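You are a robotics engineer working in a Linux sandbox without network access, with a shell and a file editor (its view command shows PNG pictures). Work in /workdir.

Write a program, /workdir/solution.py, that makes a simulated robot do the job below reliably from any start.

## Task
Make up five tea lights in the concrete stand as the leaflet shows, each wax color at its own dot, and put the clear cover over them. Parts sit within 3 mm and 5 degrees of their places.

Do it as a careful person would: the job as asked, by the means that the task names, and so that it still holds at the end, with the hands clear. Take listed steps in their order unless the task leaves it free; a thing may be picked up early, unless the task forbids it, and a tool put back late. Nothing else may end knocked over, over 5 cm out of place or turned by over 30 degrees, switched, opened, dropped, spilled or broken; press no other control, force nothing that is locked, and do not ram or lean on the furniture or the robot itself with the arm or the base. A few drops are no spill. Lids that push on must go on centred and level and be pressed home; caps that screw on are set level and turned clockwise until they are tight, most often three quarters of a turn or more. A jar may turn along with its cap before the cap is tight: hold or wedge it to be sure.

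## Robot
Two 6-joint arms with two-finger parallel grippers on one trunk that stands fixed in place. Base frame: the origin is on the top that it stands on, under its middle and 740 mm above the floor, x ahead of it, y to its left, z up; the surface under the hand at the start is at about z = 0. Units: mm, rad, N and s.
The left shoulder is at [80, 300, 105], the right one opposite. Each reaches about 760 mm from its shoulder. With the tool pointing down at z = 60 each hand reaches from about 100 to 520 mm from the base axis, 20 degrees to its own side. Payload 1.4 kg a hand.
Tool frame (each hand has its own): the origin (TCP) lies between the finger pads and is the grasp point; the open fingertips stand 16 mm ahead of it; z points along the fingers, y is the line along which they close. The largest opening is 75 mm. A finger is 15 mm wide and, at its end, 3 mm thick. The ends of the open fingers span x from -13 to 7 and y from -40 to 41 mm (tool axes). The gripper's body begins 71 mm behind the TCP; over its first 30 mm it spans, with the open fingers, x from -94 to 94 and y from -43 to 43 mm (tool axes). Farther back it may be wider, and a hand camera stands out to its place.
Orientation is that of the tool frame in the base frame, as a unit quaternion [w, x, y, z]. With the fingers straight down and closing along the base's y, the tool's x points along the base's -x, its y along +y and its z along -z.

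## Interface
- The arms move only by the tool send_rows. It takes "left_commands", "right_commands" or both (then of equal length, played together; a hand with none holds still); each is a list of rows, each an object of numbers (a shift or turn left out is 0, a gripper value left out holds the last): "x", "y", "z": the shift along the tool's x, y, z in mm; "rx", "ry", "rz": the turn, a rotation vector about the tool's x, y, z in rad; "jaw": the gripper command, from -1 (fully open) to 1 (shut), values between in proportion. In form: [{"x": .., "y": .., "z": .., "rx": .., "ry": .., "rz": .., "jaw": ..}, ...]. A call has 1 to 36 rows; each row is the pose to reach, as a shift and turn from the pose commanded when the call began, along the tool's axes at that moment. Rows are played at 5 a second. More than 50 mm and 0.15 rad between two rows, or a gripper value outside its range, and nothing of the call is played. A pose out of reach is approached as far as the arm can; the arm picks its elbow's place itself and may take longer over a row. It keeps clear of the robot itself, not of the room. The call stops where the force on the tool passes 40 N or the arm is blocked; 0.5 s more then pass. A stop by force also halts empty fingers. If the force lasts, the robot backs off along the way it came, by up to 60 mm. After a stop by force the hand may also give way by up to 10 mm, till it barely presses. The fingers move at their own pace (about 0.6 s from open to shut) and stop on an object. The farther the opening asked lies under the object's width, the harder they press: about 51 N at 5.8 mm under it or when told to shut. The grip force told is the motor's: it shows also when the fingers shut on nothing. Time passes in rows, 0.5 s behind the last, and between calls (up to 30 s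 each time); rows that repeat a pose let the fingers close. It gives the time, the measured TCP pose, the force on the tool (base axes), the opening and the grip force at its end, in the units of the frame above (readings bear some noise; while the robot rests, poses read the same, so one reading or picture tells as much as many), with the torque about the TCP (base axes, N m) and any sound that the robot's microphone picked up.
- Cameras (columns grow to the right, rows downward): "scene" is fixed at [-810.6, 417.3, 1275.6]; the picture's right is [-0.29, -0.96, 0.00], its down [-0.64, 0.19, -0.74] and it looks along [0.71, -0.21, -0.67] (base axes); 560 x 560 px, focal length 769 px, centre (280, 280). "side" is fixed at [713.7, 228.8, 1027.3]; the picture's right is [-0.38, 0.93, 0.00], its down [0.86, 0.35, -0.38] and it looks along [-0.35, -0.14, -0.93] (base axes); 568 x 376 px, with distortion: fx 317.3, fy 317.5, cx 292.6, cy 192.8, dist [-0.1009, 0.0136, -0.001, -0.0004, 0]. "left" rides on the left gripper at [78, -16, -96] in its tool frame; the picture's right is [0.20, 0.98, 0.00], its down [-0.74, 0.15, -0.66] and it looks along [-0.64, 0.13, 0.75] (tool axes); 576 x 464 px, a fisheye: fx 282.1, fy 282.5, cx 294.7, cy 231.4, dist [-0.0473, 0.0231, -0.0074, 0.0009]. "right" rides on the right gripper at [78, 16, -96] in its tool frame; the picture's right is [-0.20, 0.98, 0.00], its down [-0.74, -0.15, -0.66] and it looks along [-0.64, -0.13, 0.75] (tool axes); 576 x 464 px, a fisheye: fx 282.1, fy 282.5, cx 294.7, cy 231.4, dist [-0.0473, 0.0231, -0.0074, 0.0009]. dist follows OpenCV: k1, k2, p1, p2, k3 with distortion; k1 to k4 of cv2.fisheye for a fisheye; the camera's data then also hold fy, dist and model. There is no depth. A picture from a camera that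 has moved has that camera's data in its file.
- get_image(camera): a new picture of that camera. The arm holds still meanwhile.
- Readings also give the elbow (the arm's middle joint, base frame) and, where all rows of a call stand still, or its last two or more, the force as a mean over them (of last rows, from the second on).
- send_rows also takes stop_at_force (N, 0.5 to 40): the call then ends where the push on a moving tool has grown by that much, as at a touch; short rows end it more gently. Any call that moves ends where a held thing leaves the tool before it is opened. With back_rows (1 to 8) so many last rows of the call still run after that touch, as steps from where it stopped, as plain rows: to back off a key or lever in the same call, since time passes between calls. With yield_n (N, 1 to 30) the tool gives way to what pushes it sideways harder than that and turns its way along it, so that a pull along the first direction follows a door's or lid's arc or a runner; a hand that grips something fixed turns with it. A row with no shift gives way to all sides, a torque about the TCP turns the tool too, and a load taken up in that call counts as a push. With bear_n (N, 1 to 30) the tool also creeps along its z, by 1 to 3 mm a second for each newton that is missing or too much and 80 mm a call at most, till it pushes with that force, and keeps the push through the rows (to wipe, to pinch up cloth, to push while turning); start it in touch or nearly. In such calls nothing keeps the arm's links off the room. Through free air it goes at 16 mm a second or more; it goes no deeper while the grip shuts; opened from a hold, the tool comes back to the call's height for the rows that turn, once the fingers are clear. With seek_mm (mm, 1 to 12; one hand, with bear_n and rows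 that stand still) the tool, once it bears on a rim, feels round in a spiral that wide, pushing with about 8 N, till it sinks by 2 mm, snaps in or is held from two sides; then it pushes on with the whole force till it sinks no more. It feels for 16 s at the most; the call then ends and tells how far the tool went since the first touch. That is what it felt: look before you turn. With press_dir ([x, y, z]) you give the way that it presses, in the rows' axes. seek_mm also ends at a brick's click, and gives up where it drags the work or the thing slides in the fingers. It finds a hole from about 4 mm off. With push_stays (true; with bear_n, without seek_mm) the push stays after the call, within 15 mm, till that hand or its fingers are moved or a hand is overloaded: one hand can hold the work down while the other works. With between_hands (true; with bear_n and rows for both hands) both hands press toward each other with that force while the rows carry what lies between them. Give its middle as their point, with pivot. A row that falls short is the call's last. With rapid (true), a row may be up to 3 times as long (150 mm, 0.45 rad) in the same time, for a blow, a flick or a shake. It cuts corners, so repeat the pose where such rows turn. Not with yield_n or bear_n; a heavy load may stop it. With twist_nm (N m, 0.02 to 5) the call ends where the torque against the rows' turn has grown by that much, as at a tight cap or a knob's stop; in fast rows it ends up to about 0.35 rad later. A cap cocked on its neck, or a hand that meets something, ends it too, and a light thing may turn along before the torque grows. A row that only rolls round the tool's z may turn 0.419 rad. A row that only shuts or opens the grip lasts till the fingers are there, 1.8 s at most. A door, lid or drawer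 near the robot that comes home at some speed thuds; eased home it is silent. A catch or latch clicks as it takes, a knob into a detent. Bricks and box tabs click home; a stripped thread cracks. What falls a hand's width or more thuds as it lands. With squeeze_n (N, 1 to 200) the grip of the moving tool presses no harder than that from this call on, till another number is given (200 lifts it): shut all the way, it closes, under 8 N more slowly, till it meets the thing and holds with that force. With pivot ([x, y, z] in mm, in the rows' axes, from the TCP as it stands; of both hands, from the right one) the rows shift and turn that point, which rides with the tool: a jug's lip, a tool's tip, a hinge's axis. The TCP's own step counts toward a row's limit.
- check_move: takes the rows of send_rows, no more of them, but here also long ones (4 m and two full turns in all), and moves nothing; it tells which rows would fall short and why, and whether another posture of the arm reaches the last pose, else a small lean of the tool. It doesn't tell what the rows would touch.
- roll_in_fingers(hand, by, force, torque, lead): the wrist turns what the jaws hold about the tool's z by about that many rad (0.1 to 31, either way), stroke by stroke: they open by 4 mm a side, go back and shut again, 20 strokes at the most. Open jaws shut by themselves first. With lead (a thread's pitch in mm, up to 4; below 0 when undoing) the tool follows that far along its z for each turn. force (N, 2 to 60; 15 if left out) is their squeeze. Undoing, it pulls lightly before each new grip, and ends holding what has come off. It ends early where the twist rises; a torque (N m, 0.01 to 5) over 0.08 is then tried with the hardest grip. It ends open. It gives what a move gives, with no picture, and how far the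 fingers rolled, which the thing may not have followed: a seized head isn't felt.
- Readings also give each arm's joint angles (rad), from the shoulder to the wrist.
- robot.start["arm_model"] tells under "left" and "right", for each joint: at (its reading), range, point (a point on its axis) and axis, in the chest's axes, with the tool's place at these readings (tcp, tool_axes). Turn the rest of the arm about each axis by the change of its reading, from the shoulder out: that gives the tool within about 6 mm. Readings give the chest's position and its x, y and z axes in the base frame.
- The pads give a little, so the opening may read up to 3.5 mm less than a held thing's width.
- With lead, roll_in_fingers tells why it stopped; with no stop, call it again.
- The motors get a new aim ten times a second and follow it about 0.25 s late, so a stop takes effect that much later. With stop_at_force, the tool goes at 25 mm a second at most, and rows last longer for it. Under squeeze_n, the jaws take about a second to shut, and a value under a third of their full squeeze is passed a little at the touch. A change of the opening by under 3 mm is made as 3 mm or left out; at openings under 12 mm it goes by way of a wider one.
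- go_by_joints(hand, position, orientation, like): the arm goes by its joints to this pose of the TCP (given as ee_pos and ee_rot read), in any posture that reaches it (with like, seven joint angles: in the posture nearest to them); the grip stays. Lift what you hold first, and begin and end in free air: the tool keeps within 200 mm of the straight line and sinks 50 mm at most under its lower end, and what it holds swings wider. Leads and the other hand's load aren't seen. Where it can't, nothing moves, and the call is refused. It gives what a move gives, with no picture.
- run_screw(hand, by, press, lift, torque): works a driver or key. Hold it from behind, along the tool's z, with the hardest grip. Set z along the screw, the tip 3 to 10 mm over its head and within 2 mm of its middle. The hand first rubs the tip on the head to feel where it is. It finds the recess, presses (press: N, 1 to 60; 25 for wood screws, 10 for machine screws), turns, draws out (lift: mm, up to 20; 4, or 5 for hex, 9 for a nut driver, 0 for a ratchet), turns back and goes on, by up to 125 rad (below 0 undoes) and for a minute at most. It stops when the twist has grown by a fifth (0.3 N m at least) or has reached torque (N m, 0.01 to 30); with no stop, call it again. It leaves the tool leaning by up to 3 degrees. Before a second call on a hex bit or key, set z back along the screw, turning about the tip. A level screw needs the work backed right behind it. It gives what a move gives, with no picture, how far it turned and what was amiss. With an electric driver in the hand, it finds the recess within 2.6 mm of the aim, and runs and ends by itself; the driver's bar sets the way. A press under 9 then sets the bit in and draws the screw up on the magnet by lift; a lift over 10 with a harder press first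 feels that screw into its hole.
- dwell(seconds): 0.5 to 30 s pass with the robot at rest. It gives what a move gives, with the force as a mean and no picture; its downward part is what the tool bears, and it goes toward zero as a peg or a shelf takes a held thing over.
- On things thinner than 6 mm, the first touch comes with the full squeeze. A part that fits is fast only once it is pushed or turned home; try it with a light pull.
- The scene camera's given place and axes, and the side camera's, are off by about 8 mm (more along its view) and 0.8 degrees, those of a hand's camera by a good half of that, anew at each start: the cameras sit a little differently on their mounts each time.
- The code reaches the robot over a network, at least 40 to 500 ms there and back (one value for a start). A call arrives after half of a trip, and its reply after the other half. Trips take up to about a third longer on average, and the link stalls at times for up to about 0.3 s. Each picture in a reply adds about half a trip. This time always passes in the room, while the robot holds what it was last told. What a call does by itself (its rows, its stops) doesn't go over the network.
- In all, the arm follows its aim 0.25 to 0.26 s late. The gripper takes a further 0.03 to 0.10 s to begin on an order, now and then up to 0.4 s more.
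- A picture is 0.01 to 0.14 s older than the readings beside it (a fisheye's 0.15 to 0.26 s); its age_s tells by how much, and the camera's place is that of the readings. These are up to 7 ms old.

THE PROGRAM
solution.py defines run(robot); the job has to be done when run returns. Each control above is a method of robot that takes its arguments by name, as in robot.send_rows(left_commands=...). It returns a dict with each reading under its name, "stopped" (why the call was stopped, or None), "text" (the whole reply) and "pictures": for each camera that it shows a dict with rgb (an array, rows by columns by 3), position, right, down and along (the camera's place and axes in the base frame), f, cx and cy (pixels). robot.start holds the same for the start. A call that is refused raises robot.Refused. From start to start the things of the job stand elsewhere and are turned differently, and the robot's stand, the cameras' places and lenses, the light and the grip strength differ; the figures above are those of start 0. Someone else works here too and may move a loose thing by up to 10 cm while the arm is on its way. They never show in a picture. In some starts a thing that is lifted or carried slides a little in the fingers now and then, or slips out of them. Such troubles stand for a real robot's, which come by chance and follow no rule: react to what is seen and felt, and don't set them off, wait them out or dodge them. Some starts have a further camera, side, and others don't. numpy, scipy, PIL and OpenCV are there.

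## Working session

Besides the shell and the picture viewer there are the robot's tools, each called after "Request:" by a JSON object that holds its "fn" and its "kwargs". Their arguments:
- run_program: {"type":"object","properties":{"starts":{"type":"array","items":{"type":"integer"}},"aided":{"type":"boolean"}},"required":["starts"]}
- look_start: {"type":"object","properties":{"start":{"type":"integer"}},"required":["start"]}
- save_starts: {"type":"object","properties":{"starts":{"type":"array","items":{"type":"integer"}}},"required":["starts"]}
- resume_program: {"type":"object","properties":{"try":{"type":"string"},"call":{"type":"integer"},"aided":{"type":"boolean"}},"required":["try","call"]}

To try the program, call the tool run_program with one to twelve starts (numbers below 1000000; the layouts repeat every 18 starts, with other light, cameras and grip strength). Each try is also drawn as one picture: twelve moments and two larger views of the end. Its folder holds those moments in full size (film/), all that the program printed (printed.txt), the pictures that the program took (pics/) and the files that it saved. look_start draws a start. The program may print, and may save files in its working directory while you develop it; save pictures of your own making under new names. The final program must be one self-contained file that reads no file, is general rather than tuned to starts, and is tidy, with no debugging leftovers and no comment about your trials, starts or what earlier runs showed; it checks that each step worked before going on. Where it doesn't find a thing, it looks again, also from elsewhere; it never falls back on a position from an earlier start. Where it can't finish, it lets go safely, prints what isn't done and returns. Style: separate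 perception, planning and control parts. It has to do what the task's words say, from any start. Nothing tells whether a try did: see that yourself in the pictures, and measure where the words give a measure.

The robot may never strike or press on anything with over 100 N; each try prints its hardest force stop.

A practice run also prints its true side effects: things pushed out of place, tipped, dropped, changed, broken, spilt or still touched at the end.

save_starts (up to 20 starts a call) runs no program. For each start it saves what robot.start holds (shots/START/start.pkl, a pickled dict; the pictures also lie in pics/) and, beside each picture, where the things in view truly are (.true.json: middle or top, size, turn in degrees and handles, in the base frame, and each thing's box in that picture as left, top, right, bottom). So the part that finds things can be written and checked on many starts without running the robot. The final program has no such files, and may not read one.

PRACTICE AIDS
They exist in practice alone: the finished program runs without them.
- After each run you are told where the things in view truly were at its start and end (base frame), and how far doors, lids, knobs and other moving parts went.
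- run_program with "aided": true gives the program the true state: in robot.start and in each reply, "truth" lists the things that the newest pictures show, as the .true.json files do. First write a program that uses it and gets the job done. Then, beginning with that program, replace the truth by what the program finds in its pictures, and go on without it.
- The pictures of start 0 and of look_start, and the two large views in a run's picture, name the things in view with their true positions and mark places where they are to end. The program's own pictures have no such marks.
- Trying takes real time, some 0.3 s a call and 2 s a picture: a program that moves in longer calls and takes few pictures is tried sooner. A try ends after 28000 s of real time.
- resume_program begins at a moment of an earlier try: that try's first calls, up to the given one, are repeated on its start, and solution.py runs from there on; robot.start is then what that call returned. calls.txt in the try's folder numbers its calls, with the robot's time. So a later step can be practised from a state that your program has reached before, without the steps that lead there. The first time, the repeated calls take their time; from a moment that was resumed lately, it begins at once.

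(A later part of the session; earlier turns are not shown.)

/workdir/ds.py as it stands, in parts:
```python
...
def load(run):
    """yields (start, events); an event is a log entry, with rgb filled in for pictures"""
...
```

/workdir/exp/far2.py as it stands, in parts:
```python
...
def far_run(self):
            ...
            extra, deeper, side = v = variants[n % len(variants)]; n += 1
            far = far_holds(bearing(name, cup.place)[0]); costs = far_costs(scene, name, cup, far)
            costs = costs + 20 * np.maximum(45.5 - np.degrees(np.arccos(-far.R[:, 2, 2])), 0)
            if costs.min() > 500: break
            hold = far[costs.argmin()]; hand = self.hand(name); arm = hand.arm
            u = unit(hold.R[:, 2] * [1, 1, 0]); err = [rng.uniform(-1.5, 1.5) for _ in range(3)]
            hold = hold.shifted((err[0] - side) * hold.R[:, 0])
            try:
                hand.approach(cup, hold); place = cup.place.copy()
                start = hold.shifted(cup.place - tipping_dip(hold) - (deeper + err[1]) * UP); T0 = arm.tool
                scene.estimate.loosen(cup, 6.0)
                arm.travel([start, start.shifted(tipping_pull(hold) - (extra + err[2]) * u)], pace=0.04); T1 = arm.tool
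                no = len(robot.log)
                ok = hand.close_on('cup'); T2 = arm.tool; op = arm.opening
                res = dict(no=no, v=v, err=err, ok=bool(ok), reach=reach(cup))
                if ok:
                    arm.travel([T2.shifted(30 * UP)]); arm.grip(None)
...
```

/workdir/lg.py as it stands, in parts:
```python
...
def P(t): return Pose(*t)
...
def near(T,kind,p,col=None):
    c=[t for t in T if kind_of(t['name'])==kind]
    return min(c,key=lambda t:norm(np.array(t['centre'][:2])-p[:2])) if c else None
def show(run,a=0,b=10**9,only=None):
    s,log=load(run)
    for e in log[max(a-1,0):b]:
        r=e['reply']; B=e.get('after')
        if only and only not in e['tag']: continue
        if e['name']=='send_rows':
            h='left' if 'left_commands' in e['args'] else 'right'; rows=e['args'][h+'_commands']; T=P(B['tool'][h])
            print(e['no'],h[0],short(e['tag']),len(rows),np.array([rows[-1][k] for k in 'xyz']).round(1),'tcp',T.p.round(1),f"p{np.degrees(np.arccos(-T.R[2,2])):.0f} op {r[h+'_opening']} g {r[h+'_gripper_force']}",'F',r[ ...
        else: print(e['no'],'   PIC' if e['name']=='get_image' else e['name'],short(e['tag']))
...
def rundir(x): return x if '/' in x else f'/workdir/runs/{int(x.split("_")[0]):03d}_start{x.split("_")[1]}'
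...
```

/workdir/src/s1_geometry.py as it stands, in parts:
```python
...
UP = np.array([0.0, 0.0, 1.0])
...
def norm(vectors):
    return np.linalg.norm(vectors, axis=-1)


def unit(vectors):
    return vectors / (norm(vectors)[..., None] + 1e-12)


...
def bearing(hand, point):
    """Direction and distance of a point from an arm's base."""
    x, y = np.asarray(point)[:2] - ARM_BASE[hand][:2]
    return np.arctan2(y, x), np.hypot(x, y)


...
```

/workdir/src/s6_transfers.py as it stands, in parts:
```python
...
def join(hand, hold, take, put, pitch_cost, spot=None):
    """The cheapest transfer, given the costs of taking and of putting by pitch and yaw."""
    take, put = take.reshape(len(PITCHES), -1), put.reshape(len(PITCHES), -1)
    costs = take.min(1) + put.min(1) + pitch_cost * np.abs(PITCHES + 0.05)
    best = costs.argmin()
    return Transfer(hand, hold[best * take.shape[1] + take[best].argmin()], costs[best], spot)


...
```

Request:
{"fn": "run_program", "kwargs": {"starts": [191,199,186,198,173,163,168,180], "aided": true}}

```text
start 191: the program ran to its end; ended at 1239 s after 566 calls; force stops 0; side effects: none; picture: runs/038_start191/film.png
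truly, at the start (base frame, mm): concrete tea light stand middle [397.0, -58.0, 9.0], turned -179.0 degrees; tea light cup middle [338.0, 21.0, 11.0], turned 87.0 degrees; tea light cup middle [447.0, 76.0, 11.0], turned -70.0 degrees; tea light cup middle [759.0, 96.0, 11.0], turned -120.0 degrees; tea light cup middle [766.0, -20.0, 11.0], turned -137.0 degrees; tea light cup middle [613.0, -63.0, 11.0], turned 24.0 degrees; tea light wick middle [693.0, -103.0, 16.0], turned 142.0 degrees; tea light wick middle [271.0, 57.0, 16.0], turned -169.0 degrees; tea light wick middle [675.0, 51.0, 16.0], turned 22.0 degrees; pink wax blank middle [182.0, -7.0, 10.0], turned 27.0 degrees; yellow wax blank middle [265.0, 188.0, 10.0], turned -31.0 degrees; green wax blank middle [158.0, -72.0, 10.0], turned -18.0 degrees; blue wax blank middle [594.0, 56.0, 10.0], turned 98.0 degrees; purple wax blank middle [76.0, -70.0, 10.0], turned 62.0 degrees; clear dust cover middle [400.0, -145.0, 21.0], turned 178.0 degrees; leaflet middle [427.0, -352.0, 133.0], turned 178.0 degrees
truly, at the end (base frame, mm): concrete tea light stand middle [397.0, -58.0, 9.0], turned -179.0 degrees; tea light cup middle [338.0, 21.0, 11.0], turned 87.0 degrees; tea light cup middle [447.0, 76.0, 11.0], turned -70.0 degrees; tea light cup middle [658.0, 98.0, 11.0], turned 131.0 degrees; tea light cup middle [761.0, -22.0, 11.0], turned -140.0 degrees; tea light cup middle [612.0, -63.0, 11.0], turned 24.0 degrees; tea light wick middle [693.0, -103.0, 16.0], turned 142.0 degrees; tea light wick middle [271.0, 57.0, 16.0], turned -169.0 degrees; tea light wick middle [675.0, 51.0, 16.0], turned 22.0 degrees; tea light wick middle [217.0, -163.0, 16.0], turned 51.0 degrees; tea light wick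 middle [209.0, -89.0, 16.0], turned 7.0 degrees; pink wax blank middle [182.0, -7.0, 10.0], turned 27.0 degrees; yellow wax blank middle [265.0, 188.0, 10.0], turned -31.0 degrees; green wax blank middle [158.0, -72.0, 10.0], turned -18.0 degrees; blue wax blank middle [594.0, 56.0, 10.0], turned 98.0 degrees; purple wax blank middle [76.0, -70.0, 10.0], turned 62.0 degrees
#86 miss (8, 0, 0)
#566 [566 calls 1146s cpu 42s 316MB vm]

start 199: the program ran to its end; ended at 1125 s after 543 calls; force stops 0; side effects: none; picture: runs/038_start199/film.png
truly, at the start (base frame, mm): concrete tea light stand middle [311.0, -53.0, 9.0], turned 180.0 degrees; tea light cup middle [647.0, -128.0, 11.0], turned 113.0 degrees; tea light cup middle [639.0, 158.0, 11.0], turned 10.0 degrees; tea light cup middle [752.0, -117.0, 11.0], turned 171.0 degrees; tea light cup middle [513.0, -6.0, 11.0], turned 101.0 degrees; tea light cup middle [417.0, 51.0, 11.0], turned -103.0 degrees; tea light wick middle [565.0, 48.0, 16.0], turned 77.0 degrees; tea light wick middle [325.0, 225.0, 16.0], turned 53.0 degrees; tea light wick middle [616.0, 34.0, 16.0], turned -117.0 degrees; tea light wick middle [222.0, 107.0, 16.0], turned -125.0 degrees; tea light wick middle [268.0, -216.0, 16.0], turned 169.0 degrees; pink wax blank middle [232.0, 194.0, 10.0], turned -55.0 degrees; yellow wax blank middle [230.0, 55.0, 10.0], turned -147.0 degrees; green wax blank middle [135.0, -105.0, 10.0], turned -70.0 degrees; blue wax blank middle [329.0, 127.0, 10.0], turned 133.0 degrees; purple wax blank middle [105.0, 61.0, 10.0], turned -63.0 degrees
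truly, at the end (base frame, mm): concrete tea light stand middle [311.0, -53.0, 9.0], turned 180.0 degrees; tea light cup middle [644.0, -125.0, 11.0], turned 111.0 degrees; tea light cup middle [639.0, 158.0, 11.0], turned 10.0 degrees; tea light cup middle [699.0, -179.0, 11.0], turned -124.0 degrees; tea light cup middle [513.0, -6.0, 11.0], turned 101.0 degrees; tea light cup middle [417.0, 51.0, 11.0], turned -103.0 degrees; tea light wick middle [565.0, 48.0, 16.0], turned 77.0 degrees; tea light wick middle [325.0, 225.0, 16.0], turned 53.0 degrees; tea light wick middle [616.0, 34.0, 16.0], turned -117.0 degrees; tea light wick middle [222.0, 107.0, 16.0], turned -125.0 degrees; tea light wick middle [268.0, -216.0, 16.0], turned 169.0 degrees; pink wax blank middle [232.0, 194.0, 10.0], turned -55.0 degrees; yellow wax blank middle [230.0, 55.0, 10.0], turned -147.0 degrees; green wax blank middle [135.0, -105.0, 10.0], turned -70.0 degrees; blue wax blank middle [329.0, 127.0, 10.0], turned 133.0 degrees; purple wax blank middle [105.0, 61.0, 10.0], turned -63.0 degrees
#294 the cup isn't seen where it was
#543 [543 calls 1059s cpu 51s 382MB vm]

start 186: the program ran to its end; ended at 1006 s after 540 calls; force stops 0; side effects: none; picture: runs/038_start186/film.png
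truly, at the start (base frame, mm): concrete tea light stand middle [410.0, -30.0, 9.0], turned 173.0 degrees; tea light cup middle [741.0, -58.0, 11.0], turned -179.0 degrees; tea light cup middle [633.0, 130.0, 11.0], turned 65.0 degrees; tea light cup middle [690.0, -187.0, 11.0], turned -142.0 degrees; tea light cup middle [476.0, 129.0, 11.0], turned -100.0 degrees; tea light cup middle [554.0, 120.0, 11.0], turned 160.0 degrees; tea light wick middle [380.0, 154.0, 16.0], turned -35.0 degrees; tea light wick middle [524.0, -113.0, 16.0], turned -154.0 degrees; tea light wick middle [261.0, -177.0, 16.0], turned -126.0 degrees; tea light wick middle [167.0, -46.0, 16.0], turned 47.0 degrees; tea light wick middle [271.0, -132.0, 16.0], turned 95.0 degrees; pink wax blank middle [239.0, -7.0, 10.0], turned -64.0 degrees; yellow wax blank middle [200.0, -147.0, 10.0], turned 173.0 degrees; green wax blank middle [112.0, -68.0, 10.0], turned -132.0 degrees; blue wax blank middle [299.0, 111.0, 10.0], turned -158.0 degrees; purple wax blank middle [372.0, 75.0, 10.0], turned -33.0 degrees
truly, at the end (base frame, mm): concrete tea light stand middle [410.0, -30.0, 9.0], turned 173.0 degrees; tea light cup middle [825.0, -104.0, 11.0], turned -178.0 degrees; tea light cup middle [633.0, 130.0, 11.0], turned 65.0 degrees; tea light cup middle [681.0, -190.0, 11.0], turned 35.0 degrees; tea light cup middle [476.0, 129.0, 11.0], turned -100.0 degrees; tea light cup middle [554.0, 120.0, 11.0], turned 160.0 degrees; tea light wick middle [380.0, 154.0, 16.0], turned -35.0 degrees; tea light wick middle [524.0, -113.0, 16.0], turned -154.0 degrees; tea light wick middle [261.0, -177.0, 16.0], turned -126.0 degrees; tea light wick middle [167.0, -46.0, 16.0], turned 47.0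 degrees; tea light wick middle [271.0, -132.0, 16.0], turned 95.0 degrees; pink wax blank middle [239.0, -7.0, 10.0], turned -64.0 degrees; yellow wax blank middle [200.0, -147.0, 10.0], turned 173.0 degrees; green wax blank middle [112.0, -68.0, 10.0], turned -132.0 degrees; blue wax blank middle [299.0, 111.0, 10.0], turned -158.0 degrees; purple wax blank middle [372.0, 75.0, 10.0], turned -33.0 degrees
#67 miss (4, 0, 0)
#540 [540 calls 976s cpu 43s 342MB vm]

start 198: the program ran to its end; ended at 1004 s after 532 calls; force stops 0; side effects: none; picture: runs/038_start198/film.png
truly, at the start (base frame, mm): concrete tea light stand middle [416.0, -29.0, 9.0], turned -176.0 degrees; tea light cup middle [484.0, 194.0, 11.0], turned 19.0 degrees; tea light cup middle [533.0, 105.0, 11.0], turned 51.0 degrees; tea light cup middle [781.0, -65.0, 11.0], turned 97.0 degrees; tea light cup middle [633.0, 84.0, 11.0], turned 179.0 degrees; tea light cup middle [679.0, -112.0, 11.0], turned 9.0 degrees; tea light wick middle [657.0, -168.0, 16.0], turned 82.0 degrees; tea light wick middle [561.0, 50.0, 16.0], turned -109.0 degrees; tea light wick middle [446.0, -216.0, 16.0], turned 177.0 degrees; tea light wick middle [297.0, 192.0, 16.0], turned -134.0 degrees; tea light wick middle [252.0, 81.0, 16.0], turned 179.0 degrees; pink wax blank middle [393.0, 169.0, 10.0], turned 161.0 degrees; yellow wax blank middle [18.0, -115.0, 10.0], turned -44.0 degrees; green wax blank middle [349.0, 57.0, 10.0], turned -177.0 degrees; blue wax blank middle [437.0, 92.0, 10.0], turned 167.0 degrees; purple wax blank middle [183.0, 36.0, 10.0], turned 155.0 degrees
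truly, at the end (base frame, mm): concrete tea light stand middle [416.0, -29.0, 9.0], turned -176.0 degrees; tea light cup middle [484.0, 194.0, 11.0], turned 19.0 degrees; tea light cup middle [533.0, 105.0, 11.0], turned 51.0 degrees; tea light cup middle [777.0, -68.0, 11.0], turned 94.0 degrees; tea light cup middle [633.0, 84.0, 11.0], turned 179.0 degrees; tea light cup middle [671.0, -112.0, 11.0], turned 159.0 degrees; tea light wick middle [674.0, -186.0, 4.0], turned 35.0 degrees; tea light wick middle [561.0, 50.0, 16.0], turned -109.0 degrees; tea light wick middle [297.0, 192.0, 16.0], turned -134.0 degrees; tea light wick middle [252.0, 81.0, 16.0], turned 179.0 degrees; pink wax blank middle [393.0, 169.0, 10.0], turned 161.0 degrees; yellow wax blank middle [18.0, -115.0, 10.0], turned -44.0 degrees; green wax blank middle [349.0, 57.0, 10.0], turned -177.0 degrees; blue wax blank middle [437.0, 92.0, 10.0], turned 167.0 degrees; purple wax blank middle [183.0, 36.0, 10.0], turned 155.0 degrees; clear dust cover middle [339.0, -129.0, 21.0], turned -178.0 degrees
#66 miss (8, 0, 0)
#532 [532 calls 990s cpu 58s 572MB vm]

start 173: the program ran to its end; ended at 1279 s after 578 calls; force stops 0; side effects: none; picture: runs/038_start173/film.png
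truly, at the start (base frame, mm): concrete tea light stand middle [397.0, -58.0, 9.0], turned -179.0 degrees; tea light cup middle [338.0, 21.0, 11.0], turned 87.0 degrees; tea light cup middle [447.0, 76.0, 11.0], turned -70.0 degrees; tea light cup middle [759.0, 96.0, 11.0], turned -120.0 degrees; tea light cup middle [766.0, -20.0, 11.0], turned -137.0 degrees; tea light cup middle [613.0, -63.0, 11.0], turned 24.0 degrees; tea light wick middle [693.0, -103.0, 16.0], turned 142.0 degrees; tea light wick middle [271.0, 57.0, 16.0], turned -169.0 degrees; tea light wick middle [675.0, 51.0, 16.0], turned 22.0 degrees; tea light wick middle [217.0, -163.0, 16.0], turned 51.0 degrees; tea light wick middle [209.0, -89.0, 16.0], turned 7.0 degrees; pink wax blank middle [182.0, -7.0, 10.0], turned 27.0 degrees; yellow wax blank middle [265.0, 188.0, 10.0], turned -31.0 degrees; green wax blank middle [158.0, -72.0, 10.0], turned -18.0 degrees; blue wax blank middle [594.0, 56.0, 10.0], turned 98.0 degrees; purple wax blank middle [76.0, -70.0, 10.0], turned 62.0 degrees
truly, at the end (base frame, mm): concrete tea light stand middle [397.0, -58.0, 9.0], turned -179.0 degrees; tea light cup middle [338.0, 21.0, 11.0], turned 87.0 degrees; tea light cup middle [447.0, 76.0, 11.0], turned -70.0 degrees; tea light cup middle [712.0, 80.0, 11.0], turned -151.0 degrees; tea light cup middle [753.0, -25.0, 11.0], turned 178.0 degrees; tea light cup middle [608.0, -66.0, 11.0], turned 25.0 degrees; tea light wick middle [709.0, -114.0, 16.0], turned -170.0 degrees; tea light wick middle [271.0, 57.0, 16.0], turned -169.0 degrees; tea light wick middle [675.0, 51.0, 16.0], turned 22.0 degrees; tea light wick middle [217.0, -163.0, 16.0], turned 51.0 degrees; tea light wick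 middle [209.0, -89.0, 16.0], turned 7.0 degrees; pink wax blank middle [182.0, -7.0, 10.0], turned 27.0 degrees; yellow wax blank middle [265.0, 188.0, 10.0], turned -31.0 degrees; green wax blank middle [158.0, -72.0, 10.0], turned -18.0 degrees; blue wax blank middle [594.0, 56.0, 10.0], turned 98.0 degrees; purple wax blank middle [76.0, -70.0, 10.0], turned 62.0 degrees
#81 swinging
#132 swinging
#311 swinging
#366 the right hand met something on its way down
#405 the right hand met something on its way down
#451 miss (4, 0, 0)
#455 the cup isn't seen where it was
#578 [578 calls 1182s cpu 43s 297MB vm]

start 163: the program ran to its end; ended at 1199 s after 571 calls; force stops 0; side effects: none; picture: runs/038_start163/film.png
truly, at the start (base frame, mm): concrete tea light stand middle [311.0, -53.0, 9.0], turned 180.0 degrees; tea light cup middle [647.0, -128.0, 11.0], turned 113.0 degrees; tea light cup middle [639.0, 158.0, 11.0], turned 10.0 degrees; tea light cup middle [752.0, -117.0, 11.0], turned 171.0 degrees; tea light cup middle [513.0, -6.0, 11.0], turned 101.0 degrees; tea light cup middle [417.0, 51.0, 11.0], turned -103.0 degrees; tea light wick middle [565.0, 48.0, 16.0], turned 77.0 degrees; tea light wick middle [325.0, 225.0, 16.0], turned 53.0 degrees; tea light wick middle [616.0, 34.0, 16.0], turned -117.0 degrees; tea light wick middle [222.0, 107.0, 16.0], turned -125.0 degrees; tea light wick middle [268.0, -216.0, 16.0], turned 169.0 degrees; pink wax blank middle [232.0, 194.0, 10.0], turned -55.0 degrees; yellow wax blank middle [230.0, 55.0, 10.0], turned -147.0 degrees; green wax blank middle [135.0, -105.0, 10.0], turned -70.0 degrees; blue wax blank middle [329.0, 127.0, 10.0], turned 133.0 degrees; purple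 wax blank middle [105.0, 61.0, 10.0], turned -63.0 degrees
truly, at the end (base frame, mm): concrete tea light stand middle [311.0, -53.0, 9.0], turned 180.0 degrees; tea light cup middle [646.0, -127.0, 11.0], turned 113.0 degrees; tea light cup middle [639.0, 158.0, 11.0], turned 10.0 degrees; tea light cup middle [704.0, -78.0, 11.0], turned -70.0 degrees; tea light cup middle [513.0, -6.0, 11.0], turned 101.0 degrees; tea light cup middle [417.0, 51.0, 11.0], turned -103.0 degrees; tea light wick middle [565.0, 48.0, 16.0], turned 77.0 degrees; tea light wick middle [325.0, 225.0, 16.0], turned 53.0 degrees; tea light wick middle [616.0, 34.0, 16.0], turned -117.0 degrees; tea light wick middle [222.0, 107.0, 16.0], turned -125.0 degrees; tea light wick middle [268.0, -216.0, 16.0], turned 169.0 degrees; pink wax blank middle [232.0, 194.0, 10.0], turned -55.0 degrees; yellow wax blank middle [230.0, 55.0, 10.0], turned -147.0 degrees; green wax blank middle [135.0, -105.0, 10.0], turned -70.0 degrees; blue wax blank middle [329.0, 127.0, 10.0], turned 133.0 degrees; purple wax blank middle [105.0, 61.0, 10.0], turned -63.0 degrees
#323 swinging
#500 the cup isn't seen where it was
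#571 [571 calls 1148s cpu 43s 274MB vm]

start 168: the program ran to its end; ended at 1172 s after 554 calls; force stops 0; side effects: none; picture: runs/038_start168/film.png
truly, at the start (base frame, mm): concrete tea light stand middle [410.0, -30.0, 9.0], turned 173.0 degrees; tea light cup middle [741.0, -58.0, 11.0], turned -179.0 degrees; tea light cup middle [633.0, 130.0, 11.0], turned 65.0 degrees; tea light cup middle [690.0, -187.0, 11.0], turned -142.0 degrees; tea light cup middle [476.0, 129.0, 11.0], turned -100.0 degrees; tea light cup middle [554.0, 120.0, 11.0], turned 160.0 degrees; tea light wick middle [380.0, 154.0, 16.0], turned -35.0 degrees; tea light wick middle [524.0, -113.0, 16.0], turned -154.0 degrees; tea light wick middle [261.0, -177.0, 16.0], turned -126.0 degrees; tea light wick middle [167.0, -46.0, 16.0], turned 47.0 degrees; tea light wick middle [271.0, -132.0, 16.0], turned 95.0 degrees; pink wax blank middle [239.0, -7.0, 10.0], turned -64.0 degrees; yellow wax blank middle [200.0, -147.0, 10.0], turned 173.0 degrees; green wax blank middle [112.0, -68.0, 10.0], turned -132.0 degrees; blue wax blank middle [299.0, 111.0, 10.0], turned -158.0 degrees; purple wax blank middle [372.0, 75.0, 10.0], turned -33.0 degrees
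truly, at the end (base frame, mm): concrete tea light stand middle [410.0, -30.0, 9.0], turned 173.0 degrees; tea light cup middle [702.0, -64.0, 11.0], turned 7.0 degrees; tea light cup middle [633.0, 130.0, 11.0], turned 65.0 degrees; tea light cup middle [690.0, -187.0, 11.0], turned -142.0 degrees; tea light cup middle [476.0, 129.0, 11.0], turned -100.0 degrees; tea light cup middle [554.0, 120.0, 11.0], turned 160.0 degrees; tea light wick middle [380.0, 154.0, 16.0], turned -35.0 degrees; tea light wick middle [524.0, -113.0, 16.0], turned -154.0 degrees; tea light wick middle [261.0, -177.0, 16.0], turned -126.0 degrees; tea light wick middle [167.0, -46.0, 16.0], turned 47.0 degrees; tea light wick middle [271.0, -132.0, 16.0], turned 95.0 degrees; pink wax blank middle [239.0, -7.0, 10.0], turned -64.0 degrees; yellow wax blank middle [200.0, -147.0, 10.0], turned 173.0 degrees; green wax blank middle [112.0, -68.0, 10.0], turned -132.0 degrees; blue wax blank middle [299.0, 111.0, 10.0], turned -158.0 degrees; purple wax blank middle [372.0, 75.0, 10.0], turned -33.0 degrees
#263 swinging
#554 [554 calls 1103s cpu 39s 308MB vm]

start 180: the program ran to its end; ended at 1017 s after 542 calls; force stops 0; side effects: none; picture: runs/038_start180/film.png
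truly, at the start (base frame, mm): concrete tea light stand middle [416.0, -29.0, 9.0], turned -176.0 degrees; tea light cup middle [484.0, 194.0, 11.0], turned 19.0 degrees; tea light cup middle [533.0, 105.0, 11.0], turned 51.0 degrees; tea light cup middle [781.0, -65.0, 11.0], turned 97.0 degrees; tea light cup middle [633.0, 84.0, 11.0], turned 179.0 degrees; tea light cup middle [679.0, -112.0, 11.0], turned 9.0 degrees; tea light wick middle [657.0, -168.0, 16.0], turned 82.0 degrees; tea light wick middle [561.0, 50.0, 16.0], turned -109.0 degrees; tea light wick middle [446.0, -216.0, 16.0], turned 177.0 degrees; tea light wick middle [297.0, 192.0, 16.0], turned -134.0 degrees; tea light wick middle [252.0, 81.0, 16.0], turned 179.0 degrees; pink wax blank middle [393.0, 169.0, 10.0], turned 161.0 degrees; yellow wax blank middle [18.0, -115.0, 10.0], turned -44.0 degrees; green wax blank middle [349.0, 57.0, 10.0], turned -177.0 degrees; blue wax blank middle [437.0, 92.0, 10.0], turned 167.0 degrees; purple wax blank middle [183.0, 36.0, 10.0], turned 155.0 degrees
truly, at the end (base frame, mm): concrete tea light stand middle [416.0, -29.0, 9.0], turned -176.0 degrees; tea light cup middle [484.0, 194.0, 11.0], turned 19.0 degrees; tea light cup middle [533.0, 105.0, 11.0], turned 51.0 degrees; tea light cup middle [781.0, -65.0, 11.0], turned 97.0 degrees; tea light cup middle [633.0, 84.0, 11.0], turned 179.0 degrees; tea light cup middle [673.0, -116.0, 11.0], turned 177.0 degrees; tea light wick middle [657.0, -168.0, 16.0], turned 82.0 degrees; tea light wick middle [561.0, 50.0, 16.0], turned -109.0 degrees; tea light wick middle [446.0, -216.0, 16.0], turned 177.0 degrees; tea light wick middle [297.0, 192.0, 16.0], turned -134.0 degrees; tea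 light wick middle [252.0, 81.0, 16.0], turned 179.0 degrees; pink wax blank middle [393.0, 169.0, 10.0], turned 161.0 degrees; yellow wax blank middle [18.0, -115.0, 10.0], turned -44.0 degrees; green wax blank middle [349.0, 57.0, 10.0], turned -177.0 degrees; blue wax blank middle [437.0, 92.0, 10.0], turned 167.0 degrees; purple wax blank middle [183.0, 36.0, 10.0], turned 155.0 degrees
#542 [542 calls 984s cpu 46s 251MB vm]
```

```bash
cd /workdir && python3 tmp/fr2.py 38 0 1 && cat > tmp/fr3.py <<'E'
import sys,glob,json,pickle,numpy as np
R={(r[0],r[1]):r for r in pickle.load(open('/workdir/tmp/fr2.pkl','rb'))}
rows=[]
for d in sorted(glob.glob(f'/workdir/runs/{sys.argv[1]}_start*')):
    for l in open(d+'/exp.txt'):
        e=json.loads(l); r=R.get((d[-12:].replace('start',''),e['no']))
        if r: rows.append((e,r))
I=lambda a:' '.join(f'{x:3.0f}' for x in a)
Q=lambda a:'/'.join(f'{x:.1f}' for x in np.percentile(a,[0,10,50,90]))
for v in sorted({str(e['v']) for e,r in rows}):
    s=[(e,r) for e,r in rows if str(e['v'])==v]; ok=[(e,r) for e,r in s if e['ok']]
    print(v,len(s),'miss',len(s)-len(ok),'op',Q([r[7] for e,r in ok]),'pre',Q([r[8][2] for e,r in s]),'d',Q([e['d'] for e,r in ok]),'t',Q([e['t'] for e,r in ok]),'s',Q([e['s'] for e,r in ok]),'dz',Q([r[6][2] for e,r in ok]))
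for e,r in rows:
    if not e['ok'] or r[7]<float(sys.argv[2]): print(r[0],r[1],e['v'],np.round(e['err'],1),f'p{r[2]:.0f} r{r[3]:.0f}|',I(r[4]),'|',I(r[5]),'|',I(r[6]),f'|{r[7]:4.1f}|',I(r[8]),'|',I(r[9]),f"d{e.get('d',0):.0f} t{e.get('t',0):.0f}")
E
python3 tmp/fr3.py 038 2.4
```

```text
133
[0, 0, 0] 29 miss 0 op 2.0/2.8/3.6/4.2 pre 0.0/0.0/3.0/5.0 d 6.6/8.4/10.7/12.5 t 0.9/2.9/6.3/9.9 s 0.7/0.8/0.9/1.0 dz -4.6/-3.0/-2.1/-0.7
[4, -3, 0] 23 miss 0 op 2.6/3.0/3.5/4.4 pre 3.0/5.0/6.0/7.0 d 7.2/9.1/10.6/11.6 t 0.4/0.7/4.3/8.4 s 0.7/0.8/0.8/0.9 dz -3.3/-2.5/-1.7/0.6
[4, 0, -2.5] 25 miss 0 op 2.2/3.1/3.9/4.5 pre 0.0/0.0/5.0/6.0 d 7.6/8.9/10.9/13.4 t 0.3/0.8/3.7/12.2 s 0.5/0.7/0.8/0.9 dz -3.4/-2.9/-2.4/-1.1
[4, 0, 0] 23 miss 1 op 2.1/3.1/4.0/4.5 pre 0.0/4.0/5.0/6.0 d 5.9/7.7/11.0/12.1 t 1.2/1.5/4.5/11.4 s 0.5/0.7/0.9/0.9 dz -3.8/-3.2/-2.4/-1.2
[8, 0, 0] 17 miss 0 op 2.2/2.7/3.3/4.0 pre 0.0/4.6/7.0/8.0 d 6.2/7.3/9.4/11.1 t 0.2/1.9/4.0/8.8 s 0.7/0.8/0.8/0.9 dz -3.1/-2.4/-0.5/1.5
[8, 2, -2.5] 16 miss 0 op 3.2/3.3/3.9/4.5 pre 0.0/2.5/5.5/7.0 d 8.2/9.6/11.0/12.5 t 0.1/2.1/5.0/9.7 s 0.7/0.7/0.9/0.9 dz -3.4/-3.1/-2.7/-0.8
038_168 422 [4, 0, 0] [ 0.8 -0.8 -1.4] p46 r654| -27  -2  24 |  -8  -2  -3 |  -2  -0   0 | 2.1|  -5   1   4 | -10  -6  11 d9 t18
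038_180 184 [8, 0, 0] [-1.4 -0.5  0.8] p46 r607| -27   0  23 | -14  -3  -4 |  -2   2   1 | 2.2|  -9   0   8 | -17   2  10 d6 t4
038_180 284 [4, 0, -2.5] [0.6 1.2 0.5] p46 r606| -28  -5  25 |  -8  -1  -5 |  -2  -1  -1 | 2.2|  -7  -2   3 | -12  -7  11 d10 t17
038_186 64 [4, 0, 0] [-0.4 -1.1 -1.3] p50 r693| -28  -1  26 | -11   0  -7 |  -2   0  -4 | 0.0|   0   0   0 |   0   0   0 d0 t0
038_199 236 [0, 0, 0] [-0.9  1.1 -1. ] p48 r663| -29   1  22 |  -3   1  -3 |  -0  -1   3 | 2.0|  -4  -1   1 |  -5   2  13 d7 t10
```

```bash
cd /workdir && cat > tmp/fr3.py <<'E'
import sys,glob,json
sys.path.insert(0,'/workdir')
from lg import *
rows=[]
for d in sorted(glob.glob(f'/workdir/runs/{sys.argv[1]}_start*')):
    s,log=load(d)
    for l in open(d+'/exp.txt'):
        x=json.loads(l); i=x['no']-1; e=log[i]; j=i
        while 'approach' not in log[j]['tag']: j-=1
        h='left' if 'left_commands' in e['args'] else 'right'
        B=log[j]['after']; T0=P(B['tool'][h]); T1=P(e['after']['tool'][h]); g=log[i+1]; T2=P(g['after']['tool'][h])
        cups=[x_ for k,c,x_,hi,m in B['things'] if k=='cup']; c=min(cups,key=lambda x:norm(x[:2]-T0.p[:2]))
        def tru(j):
            tr=log[j]['reply'].get('truth',[]); t=near(tr,'cup',np.r_[c[:2],0]); return np.array(t['centre']) if t and norm(np.array(t['centre'][:2])-c[:2])<90 else np.zeros(3)*np.nan
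        u=unit(T0.R[:,2]*[1,1,0]); v=np.cross(UP,u); v=v*np.sign(v@T0.R[:,0]); f=lambda p:np.array([p@u,p@v,p[2]])
        t0=next((tru(k) for k in range(j,j-8,-1) if np.isfinite(tru(k)[0])),tru(j))
        rows.append((x,(d[-12:].replace('start',''),e['no'],np.degrees(np.arccos(-T0.R[2,2])),bearing(h,T0.p)[1],f(T0.p-np.r_[c[:2],0]),f(T1.p-T0.p),f(T2.p-T1.p),g['reply'][h+'_opening'],f(tru(i)-t0),f(tru(i+1)-t0),g['reply'][h+'_gripper_force'])))
pickle.dump(rows,open('/workdir/tmp/fr3.pkl','wb'))
I=lambda a:' '.join(f'{x:3.0f}' for x in a)
Q=lambda a:'/'.join(f'{x:.1f}' for x in np.nanpercentile(a,[0,10,50,90]))
for v in sorted({str(e['v']) for e,r in rows}):
    s=[(e,r) for e,r in rows if str(e['v'])==v]; ok=[(e,r) for e,r in s if e['ok']]
    print(v,len(s),'miss',len(s)-len(ok),'op',Q([r[7] for e,r in ok]),'pre',Q([r[8][2] for e,r in s]),'d',Q([e['d'] for e,r in ok]),'t',Q([e['t'] for e,r in ok]),'dz',Q([r[6][2] for e,r in ok]))
for e,r in rows:
    if not e['ok'] or r[7]<float(sys.argv[2]) or r[3]>float(sys.argv[3]): print(r[0],r[1],e['v'],np.round(e['err'],1),f'p{r[2]:.0f} r{r[3]:.0f}|',I(r[4]),'|',I(r[5]),'|',I(r[6]),f'|{r[7]:4.1f} g{r[10]:.0f}|',I(r[8]),'|',I(r[9]),f"d{e.get('d',0):.0f} t{e.get('t',0):.0f}")
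E
python3 tmp/fr3.py 038 2.3 686
```

```text
[0, 0, 0] 31 miss 0 op 2.0/2.8/3.6/4.2 pre 0.0/0.0/3.0/6.0 d 6.6/8.4/10.7/12.4 t 0.9/3.3/6.4/10.1 dz -4.9/-3.5/-2.1/-0.7
[4, -3, 0] 31 miss 0 op 1.6/2.6/3.5/4.2 pre 3.0/5.0/6.0/8.0 d 5.7/7.1/10.0/11.5 t 0.4/0.9/3.9/7.8 dz -3.3/-2.6/-1.7/0.7
[4, 0, -2.5] 31 miss 0 op 2.0/2.7/3.8/4.5 pre 0.0/0.0/5.0/7.0 d 6.8/8.3/10.5/12.9 t 0.3/1.4/3.7/8.8 dz -3.4/-2.9/-2.4/-1.1
[4, 0, 0] 31 miss 2 op 2.1/2.4/3.9/4.4 pre 0.0/4.0/6.0/7.0 d 5.9/8.1/10.5/12.0 t 0.4/1.4/4.1/10.5 dz -3.8/-3.1/-2.4/-1.0
[8, 0, 0] 31 miss 2 op 1.6/1.9/3.2/4.0 pre 0.0/5.0/7.0/9.0 d 3.1/5.8/9.2/11.8 t 0.2/0.6/3.8/8.7 dz -3.5/-2.5/-0.6/2.3
[8, 2, -2.5] 31 miss 0 op 1.6/2.2/3.5/4.5 pre 0.0/4.0/6.0/9.0 d 4.3/4.9/10.4/12.5 t 0.1/1.0/4.0/11.3 dz -3.4/-3.1/-2.0/-0.2
038_163 62 [8, 0, 0] [-0.3  0.5 -0.8] p52 r694| -30   2  23 | -13   1  -4 |  -3   0   0 | 2.8 g9|  -8   0   8 | -19   0  11 d8 t1
038_163 83 [4, -3, 0] [ 1.1 -0.4  0.5] p50 r688| -29   3  26 | -12   3  -6 |  -1  -0  -1 | 3.3 g8|  -8   2   8 | -17   3  11 d9 t3
038_163 104 [4, 0, 0] [-0.5  1.5  1.1] p52 r689| -30   0  23 | -11   2  -4 |  -2   0  -2 | 3.1 g8|  -6  -0   7 | -17   1  11 d9 t4
038_163 124 [0, 0, 0] [-0.7  0.1  0.8] p52 r690| -29   0  26 |  -8   2  -6 |  -3   1  -5 | 3.9 g8|  -5  -1   5 | -19  -2  11 d11 t4
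038_163 146 [8, 2, -2.5] [1.2 0.3 1.3] p50 r688| -28   4  24 | -15   3  -4 |  -2  -1   1 | 2.4 g9|  -9   2   9 | -17   3  11 d6 t1
038_163 169 [4, 0, -2.5] [-1.5  0.7 -0.3] p50 r690| -28   2  23 | -10   2  -4 |  -2   0  -2 | 3.7 g8|  -6  -0   7 | -17  -0  11 d9 t3
038_163 214 [4, 0, -2.5] [-0.8  0.7  0.7] p52 r691| -29   2  23 | -11   2  -3 |  -3   1  -3 | 3.3 g8|  -7  -0   7 | -19   2  11 d10 t4
038_163 237 [4, -3, 0] [ 0.7 -0.3  0.8] p54 r687| -30   2  22 | -13   3  -3 |  -1   0  -2 | 3.6 g8|  -8   2   8 | -18   2  11 d7 t2
038_163 259 [0, 0, 0] [ 0.5 -0.6  1.2] p50 r687| -29   1  23 |  -8   2  -4 |  -4   1  -3 | 3.6 g8|  -5  -1   6 | -17  -0  11 d8 t1
038_163 280 [4, 0, 0] [ 0.2  0.2 -1.4] p50 r692| -28   2  25 |  -9   2  -5 |  -1   0  -2 | 3.9 g9|  -6  -0   7 | -16  -0  11 d8 t3
038_163 302 [8, 2, -2.5] [0.4 1.2 0.8] p52 r690| -29   4  22 | -16   3  -3 |  -1  -1  -0 | 2.9 g9|  -9   2   9 | -17   3  11 d8 t3
038_163 327 [4, 0, 0] [-0.9  0.6 -0.5] p52 r693| -30   0  24 | -10   3  -4 |  -2   0  -2 | 3.2 g9|  -6  -1   7 | -16  -1  11 d8 t2
038_163 349 [0, 0, 0] [-0.3 -0.7  1.4] p52 r692| -29   1  24 |  -8   2  -4 |  -4   1  -3 | 3.5 g8|  -5  -1   6 | -17  -1  11 d9 t3
038_163 374 [4, 0, -2.5] [0.7 0.2 1.5] p52 r688| -30   5  21 | -12   2  -2 |  -2  -1  -2 | 3.4 g8|  -7   1   7 | -17   1  11 d8 t2
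038_163 396 [8, 0, 0] [1.1 0.4 0.8] p52 r692| -29   2  25 | -15   3  -6 |  -1  -3  -1 | 2.4 g28|  -9   1   8 | -18  -2  11 d6 t1
038_163 418 [8, 2, -2.5] [ 0.8  1.1 -1.1] p54 r700| -29   4  22 | -13   3  -4 |  -2  -1   2 | 2.4 g30|  -7   2   8 | -16   1  14 d7 t4
038_163 441 [4, -3, 0] [ 0.5 -0.1 -0.2] p54 r699| -30   2  23 | -12   3  -4 |  -3  -0  -3 | 3.5 g9|  -8   0   7 | -21  -1  11 d9 t4
038_163 465 [8, 0, 0] [-0.7 -0.9  1.4] p52 r692| -30   2  24 | -17   3  -4 |  -0  -1   1 | 2.0 g9|  -9   1   9 | -16   2  11 d4 t0
038_163 486 [4, -3, 0] [-1.1  0.9  0.5] p54 r697| -30  -0  22 | -12   3  -3 |  -2  -0  -2 | 3.3 g8|  -6  -1   8 | -17  -1  11 d7 t2
038_168 56 [4, -3, 0] [-1.3  0.5 -0.8] p50 r690| -29   1  24 | -12  -0  -4 |  -2  -0  -2 | 3.0 g8|  -7   0   7 | -17  -1  11 d11 t2
038_168 422 [4, 0, 0] [ 0.8 -0.8 -1.4] p46 r654| -27   2  24 |  -8   2  -3 |  -2   0   0 | 2.1 g28|  -5  -1   4 | -10   6  11 d9 t18
038_173 60 [4, 0, 0] [-0.4 -1.1 -1.3] p58 r725| -31   1  22 | -12  -3  -4 |  -3  -1  -3 | 2.3 g32|  -8  -1   7 | -19  -2  11 d8 t6
038_173 86 [8, 0, 0] [0.3 0.4 1.1] p58 r718| -31   3  22 | -19  -2  -4 |  -1  -1  -0 | 1.6 g26| -11  -1   9 | -20  -1  11 d3 t1
038_173 112 [8, 2, -2.5] [-0.7  1.5 -1.2] p60 r732| -31   3  24 | -16  -3  -6 |  -1   1  -1 | 2.0 g10|  -8  -2   9 | -18  -1  11 d4 t3
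038_173 137 [4, 0, -2.5] [ 0.6  0.9 -0.3] p58 r729| -31   4  23 | -12  -1  -4 |  -2  -1  -3 | 2.7 g8|  -8  -0   8 | -21  -1  11 d8 t5
038_173 157 [4, -3, 0] [-1.3  1.2  1.4] p58 r720| -31   1  22 | -16  -1  -3 |  -2   0  -2 | 2.3 g9|  -9  -1   8 | -20  -2  11 d6 t3
038_173 179 [0, 0, 0] [0.7 0.3 0.7] p58 r724| -31   1  23 | -10  -2  -5 |  -2  -1  -5 | 3.1 g8|  -6  -2   7 | -20  -4  11 d12 t9
038_173 201 [8, 0, 0] [ 0.5 -1.2  1. ] p58 r722| -30   2  24 | -19  -3  -5 |  -1  -0  -2 | 1.6 g23| -10  -1   9 | -21  -1  11 d4 t4
038_173 223 [8, 2, -2.5] [ 0.8  1.1 -1.2] p58 r726| -31   4  24 | -16  -2  -6 |  -1   0  -2 | 2.0 g9|  -9  -0   9 | -19  -0  11 d5 t5
038_173 247 [4, -3, 0] [ 0.8 -0.4  0.7] p58 r724| -30   2  21 | -16  -2  -2 |  -1  -1  -2 | 2.0 g23| -10  -1   8 | -20  -2  11 d6 t6
038_173 269 [4, 0, -2.5] [ 0.7 -0.3  1.4] p58 r721| -31   5  22 | -16  -2  -3 |  -1  -0  -3 | 2.0 g28|  -8   1   8 | -19   1  11 d7 t6
038_173 295 [4, 0, 0] [-0.4 -0.7 -1.1] p58 r724| -30   1  24 | -14  -2  -5 |  -2   0  -3 | 2.3 g9|  -8  -1   8 | -21  -1  11 d8 t10
038_173 324 [0, 0, 0] [-0.6 -0.5  0.2] p56 r721| -30   0  23 |  -8  -2  -4 |  -3  -0  -5 | 3.9 g8|  -4  -2   6 | -19  -4  11 d9 t10
038_173 347 [8, 2, -2.5] [-1.  -0.9 -0.2] p58 r718| -31   3  23 | -16  -3  -4 |  -2  -0  -2 | 1.6 g31| -10  -2   8 | -20  -2  11 d5 t3
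038_173 389 [8, 0, 0] [-0.7  1.2  1. ] p60 r726| -31   2  23 | -19   0  -5 |  -1  -0  -1 | 1.6 g28| -13   1   9 | -22   2  11 d12 t16
038_173 424 [4, -3, 0] [-1.3 -0.  -0.3] p62 r724| -33   0  21 | -16  -0  -3 |  -1   0  -3 | 1.6 g36| -12   0   8 | -23  -1  11 d6 t5
038_173 448 [4, 0, 0] [ 0.8  1.1 -0.1] p64 r716| -33   3  22 | -13   2   2 |  -4   1  -7 | 0.0 g20|  -8   3   0 |  -8   3   0 d0 t0
038_173 480 [8, 0, 0] [1.3 1.3 1.1] p46 r700| -27   4  23 | -16  -0  -3 |  -1   0  -1 | 2.7 g25| -11  -0   7 | -19  -0  10 d8 t5
038_173 505 [8, 2, -2.5] [ 0.5  1.2 -1.5] p46 r687| -27   5  24 | -12   1  -5 |  -3   0  -3 | 3.9 g8|  -9   2   6 | -20   2  10 d11 t1
038_180 184 [8, 0, 0] [-1.4 -0.5  0.8] p46 r607| -27  -0  23 | -14   3  -4 |  -2  -2   1 | 2.2 g12|  -9  -0   8 | -17  -2  10 d6 t4
038_180 284 [4, 0, -2.5] [0.6 1.2 0.5] p46 r606| -28   5  25 |  -8   1  -5 |  -2   1  -1 | 2.2 g28|  -7   2   3 | -12   7  11 d10 t17
038_186 64 [4, 0, 0] [-0.4 -1.1 -1.3] p50 r693| -28   1  26 | -11  -0  -7 |  -2  -0  -4 | 0.0 g6| nan nan nan | nan nan nan d0 t0
038_191 58 [8, 2, -2.5] [-1.5  0.4 -1.2] p60 r724| -31   3  22 | -18  -1  -6 |  -0  -0  -0 | 2.2 g9| -11   2   9 | -20   2  12 d5 t2
038_191 83 [8, 0, 0] [0.1 0.1 0.1] p60 r725| -32   2  23 | -18  -1  -6 |  -1   0  -1 | 1.5 g31| -12   1   9 | -22   1  11 d0 t0
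038_191 101 [4, 0, -2.5] [-0.5  1.1 -0.1] p46 r700| -27   3  25 | -11   0  -5 |  -2  -0  -2 | 3.3 g8| -10   0   6 | -19  -1  10 d10 t4
038_191 121 [4, -3, 0] [ 0.2  0.3 -0.1] p46 r689| -28   1  24 | -12   1  -4 |  -2   0  -1 | 3.5 g20|  -9  -1   7 | -19  -2  10 d10 t5
038_198 63 [8, 0, 0] [-0.2 -0.6 -0.9] p64 r725| -33   1  22 | -19   3  -5 |  -3  -1  -6 | 0.0 g6|  -7   3   0 |  -7   3   0 d0 t0
038_199 59 [4, 0, 0] [ 1.3 -1.3  1.1] p52 r694| -29   3  23 | -13   2  -4 |  -2  -0  -1 | 3.2 g9|  -7   1   7 | -18   1  12 d10 t1
038_199 87 [4, -3, 0] [-0.8  0.3  0.7] p50 r690| -29   1  23 | -13   1  -4 |  -2  -0   1 | 3.2 g8|  -8   1   7 | -19  -0  13 d11 t3
038_199 236 [0, 0, 0] [-0.9  1.1 -1. ] p48 r663| -29   1  22 |  -3   1  -3 |  -0  -1   3 | 2.0 g28|  -4  -1   1 |  -5   2  13 d7 t10
```

```bash
cd /workdir && python3 lg.py 38_186 52 69 | cut -c1-170; python3 - <<'E'
import sys; sys.path.insert(0,'/workdir')
from lg import *
s,log=load(rundir('38_186'))
for e in log[54:72]:
    print(e['no'],[t['centre'] for t in e['reply'].get('truth',[]) if 'cup' in t['name'] and t['centre'][0]>700], end='; ')
nos=[e['no'] for e in log[50:75] if e['name']=='get_image']; print(nos)
E
```

```text
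52 r far_run/approach/glide 13 [ 0.3  9.1 21.3] tcp [704.9 -76.5  40.8] p50 op 17.4 g 0.1 F [2.5, -0.2, -0.4] 
53    PIC far_run/approach/sight
54    PIC far_run/approach/sight
55 r far_run/approach/glide 13 [ 0.6  6.5 18.4] tcp [713.8 -73.7  22.1] p50 op 17.4 g 0.0 F [0.4, -0.1, 0.3] 
56    PIC far_run/approach/sight
57    PIC far_run/approach/sight
58 r far_run/approach/glide 13 [-0.  -0.2 -0.2] tcp [714.5 -72.5  26.1] p50 op 17.4 g 0.0 F [-5.4, -2.2, 0.4] 
59    PIC far_run/approach/sight
60    PIC far_run/approach/sight
61 r far_run/approach/glide 13 [-0.1  1.   0.1] tcp [714.  -72.3  26.1] p50 op 17.4 g 0.0 F [9.9, 3.2, 0.4] 
62    PIC far_run/approach/sight
63    PIC far_run/approach/sight
64 r far_run 35 [ 0.6 15.1 -5.5] tcp [703.6 -76.7  18.6] p51 op 17.4 g 0.1 F [4.6, 0.9, -0.4] 
65 r far_run/close_on/grip 6 [0. 0. 0.] tcp [701.5 -77.2  15. ] p50 op 0.0 g 6.2 F [2.9, 2.2, -0.2] 
66 r far_run/close_on/grip 2 [0. 0. 0.] tcp [703.7 -76.2  19.1] p51 op 16.9 g 0.1 F [3.8, 1.3, 0.9] 
67 r far_run/withdraw 8 [ -2.  -20.2 -38.9] tcp [686.9 -82.7  54.1] p51 op 16.9 g 0.0 F [3.4, 1.2, -1.4] 
68 r far_run/approach/go 17 [ 13.3 -44.9 -54.5] tcp [ 680.5 -101.5  127.6] p49 op 16.9 g 0.0 F [9.4, 2.8, 1.5] 
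69 r far_run/approach/go 29 [ 36.6  -2.2 -20.7] tcp [ 671.3 -142.9  131.1] p51 op 16.9 g 0.1 F [-13.4, -3.4, -3.8] 
55 [[825.0, -104.0, 11.0]]; 56 [[825.0, -104.0, 11.0]]; 57 [[825.0, -104.0, 11.0]]; 58 [[825.0, -104.0, 11.0]]; 59 [[825.0, -104.0, 11.0]]; 60 [[825.0, -104.0, 11.0]]; 61 [[825.0, -104.0, 11.0]]; 62 [[825.0, -104.0, 11.0]]; 63 [[825.0, -104.0, 11.0]]; 64 [[825.0, -104.0, 11.0]]; 65 [[825.0, -104.0, 11.0]]; 66 [[825.0, -104.0, 11.0]]; 67 [[825.0, -104.0, 11.0]]; 68 [[825.0, -104.0, 11.0]]; 69 [[825.0, -104.0, 11.0]]; 70 [[825.0, -104.0, 11.0]]; 71 [[825.0, -104.0, 11.0]]; 72 [[825.0, -104.0, 11.0]]; [51, 53, 54, 56, 57, 59, 60, 62, 63, 72, 74]
```

```bash
cd /workdir && python3 lg.py 38_186 -z 51 56 63; python3 - <<'E'
import sys; sys.path.insert(0,'/workdir')
from lg import *
s,log=load(rundir('38_186'))
for e in log[40:55]:
    print(e['no'],[t['centre'] for t in e['reply'].get('truth',[]) if 'cup' in t['name'] and t['centre'][0]>700], end='; ')
E
```

```text
41 [[741.0, -58.0, 11.0]]; 42 [[741.0, -58.0, 11.0]]; 43 [[741.0, -58.0, 11.0]]; 44 [[741.0, -58.0, 11.0]]; 45 [[741.0, -58.0, 11.0]]; 46 [[741.0, -58.0, 11.0]]; 47 [[741.0, -58.0, 11.0]]; 48 [[741.0, -58.0, 11.0]]; 49 [[741.0, -58.0, 11.0]]; 50 [[741.0, -58.0, 11.0]]; 51 [[741.0, -58.0, 11.0]]; 52 [[825.0, -104.0, 11.0]]; 53 [[825.0, -104.0, 11.0]]; 54 [[825.0, -104.0, 11.0]]; 55 [[825.0, -104.0, 11.0]]; 
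```

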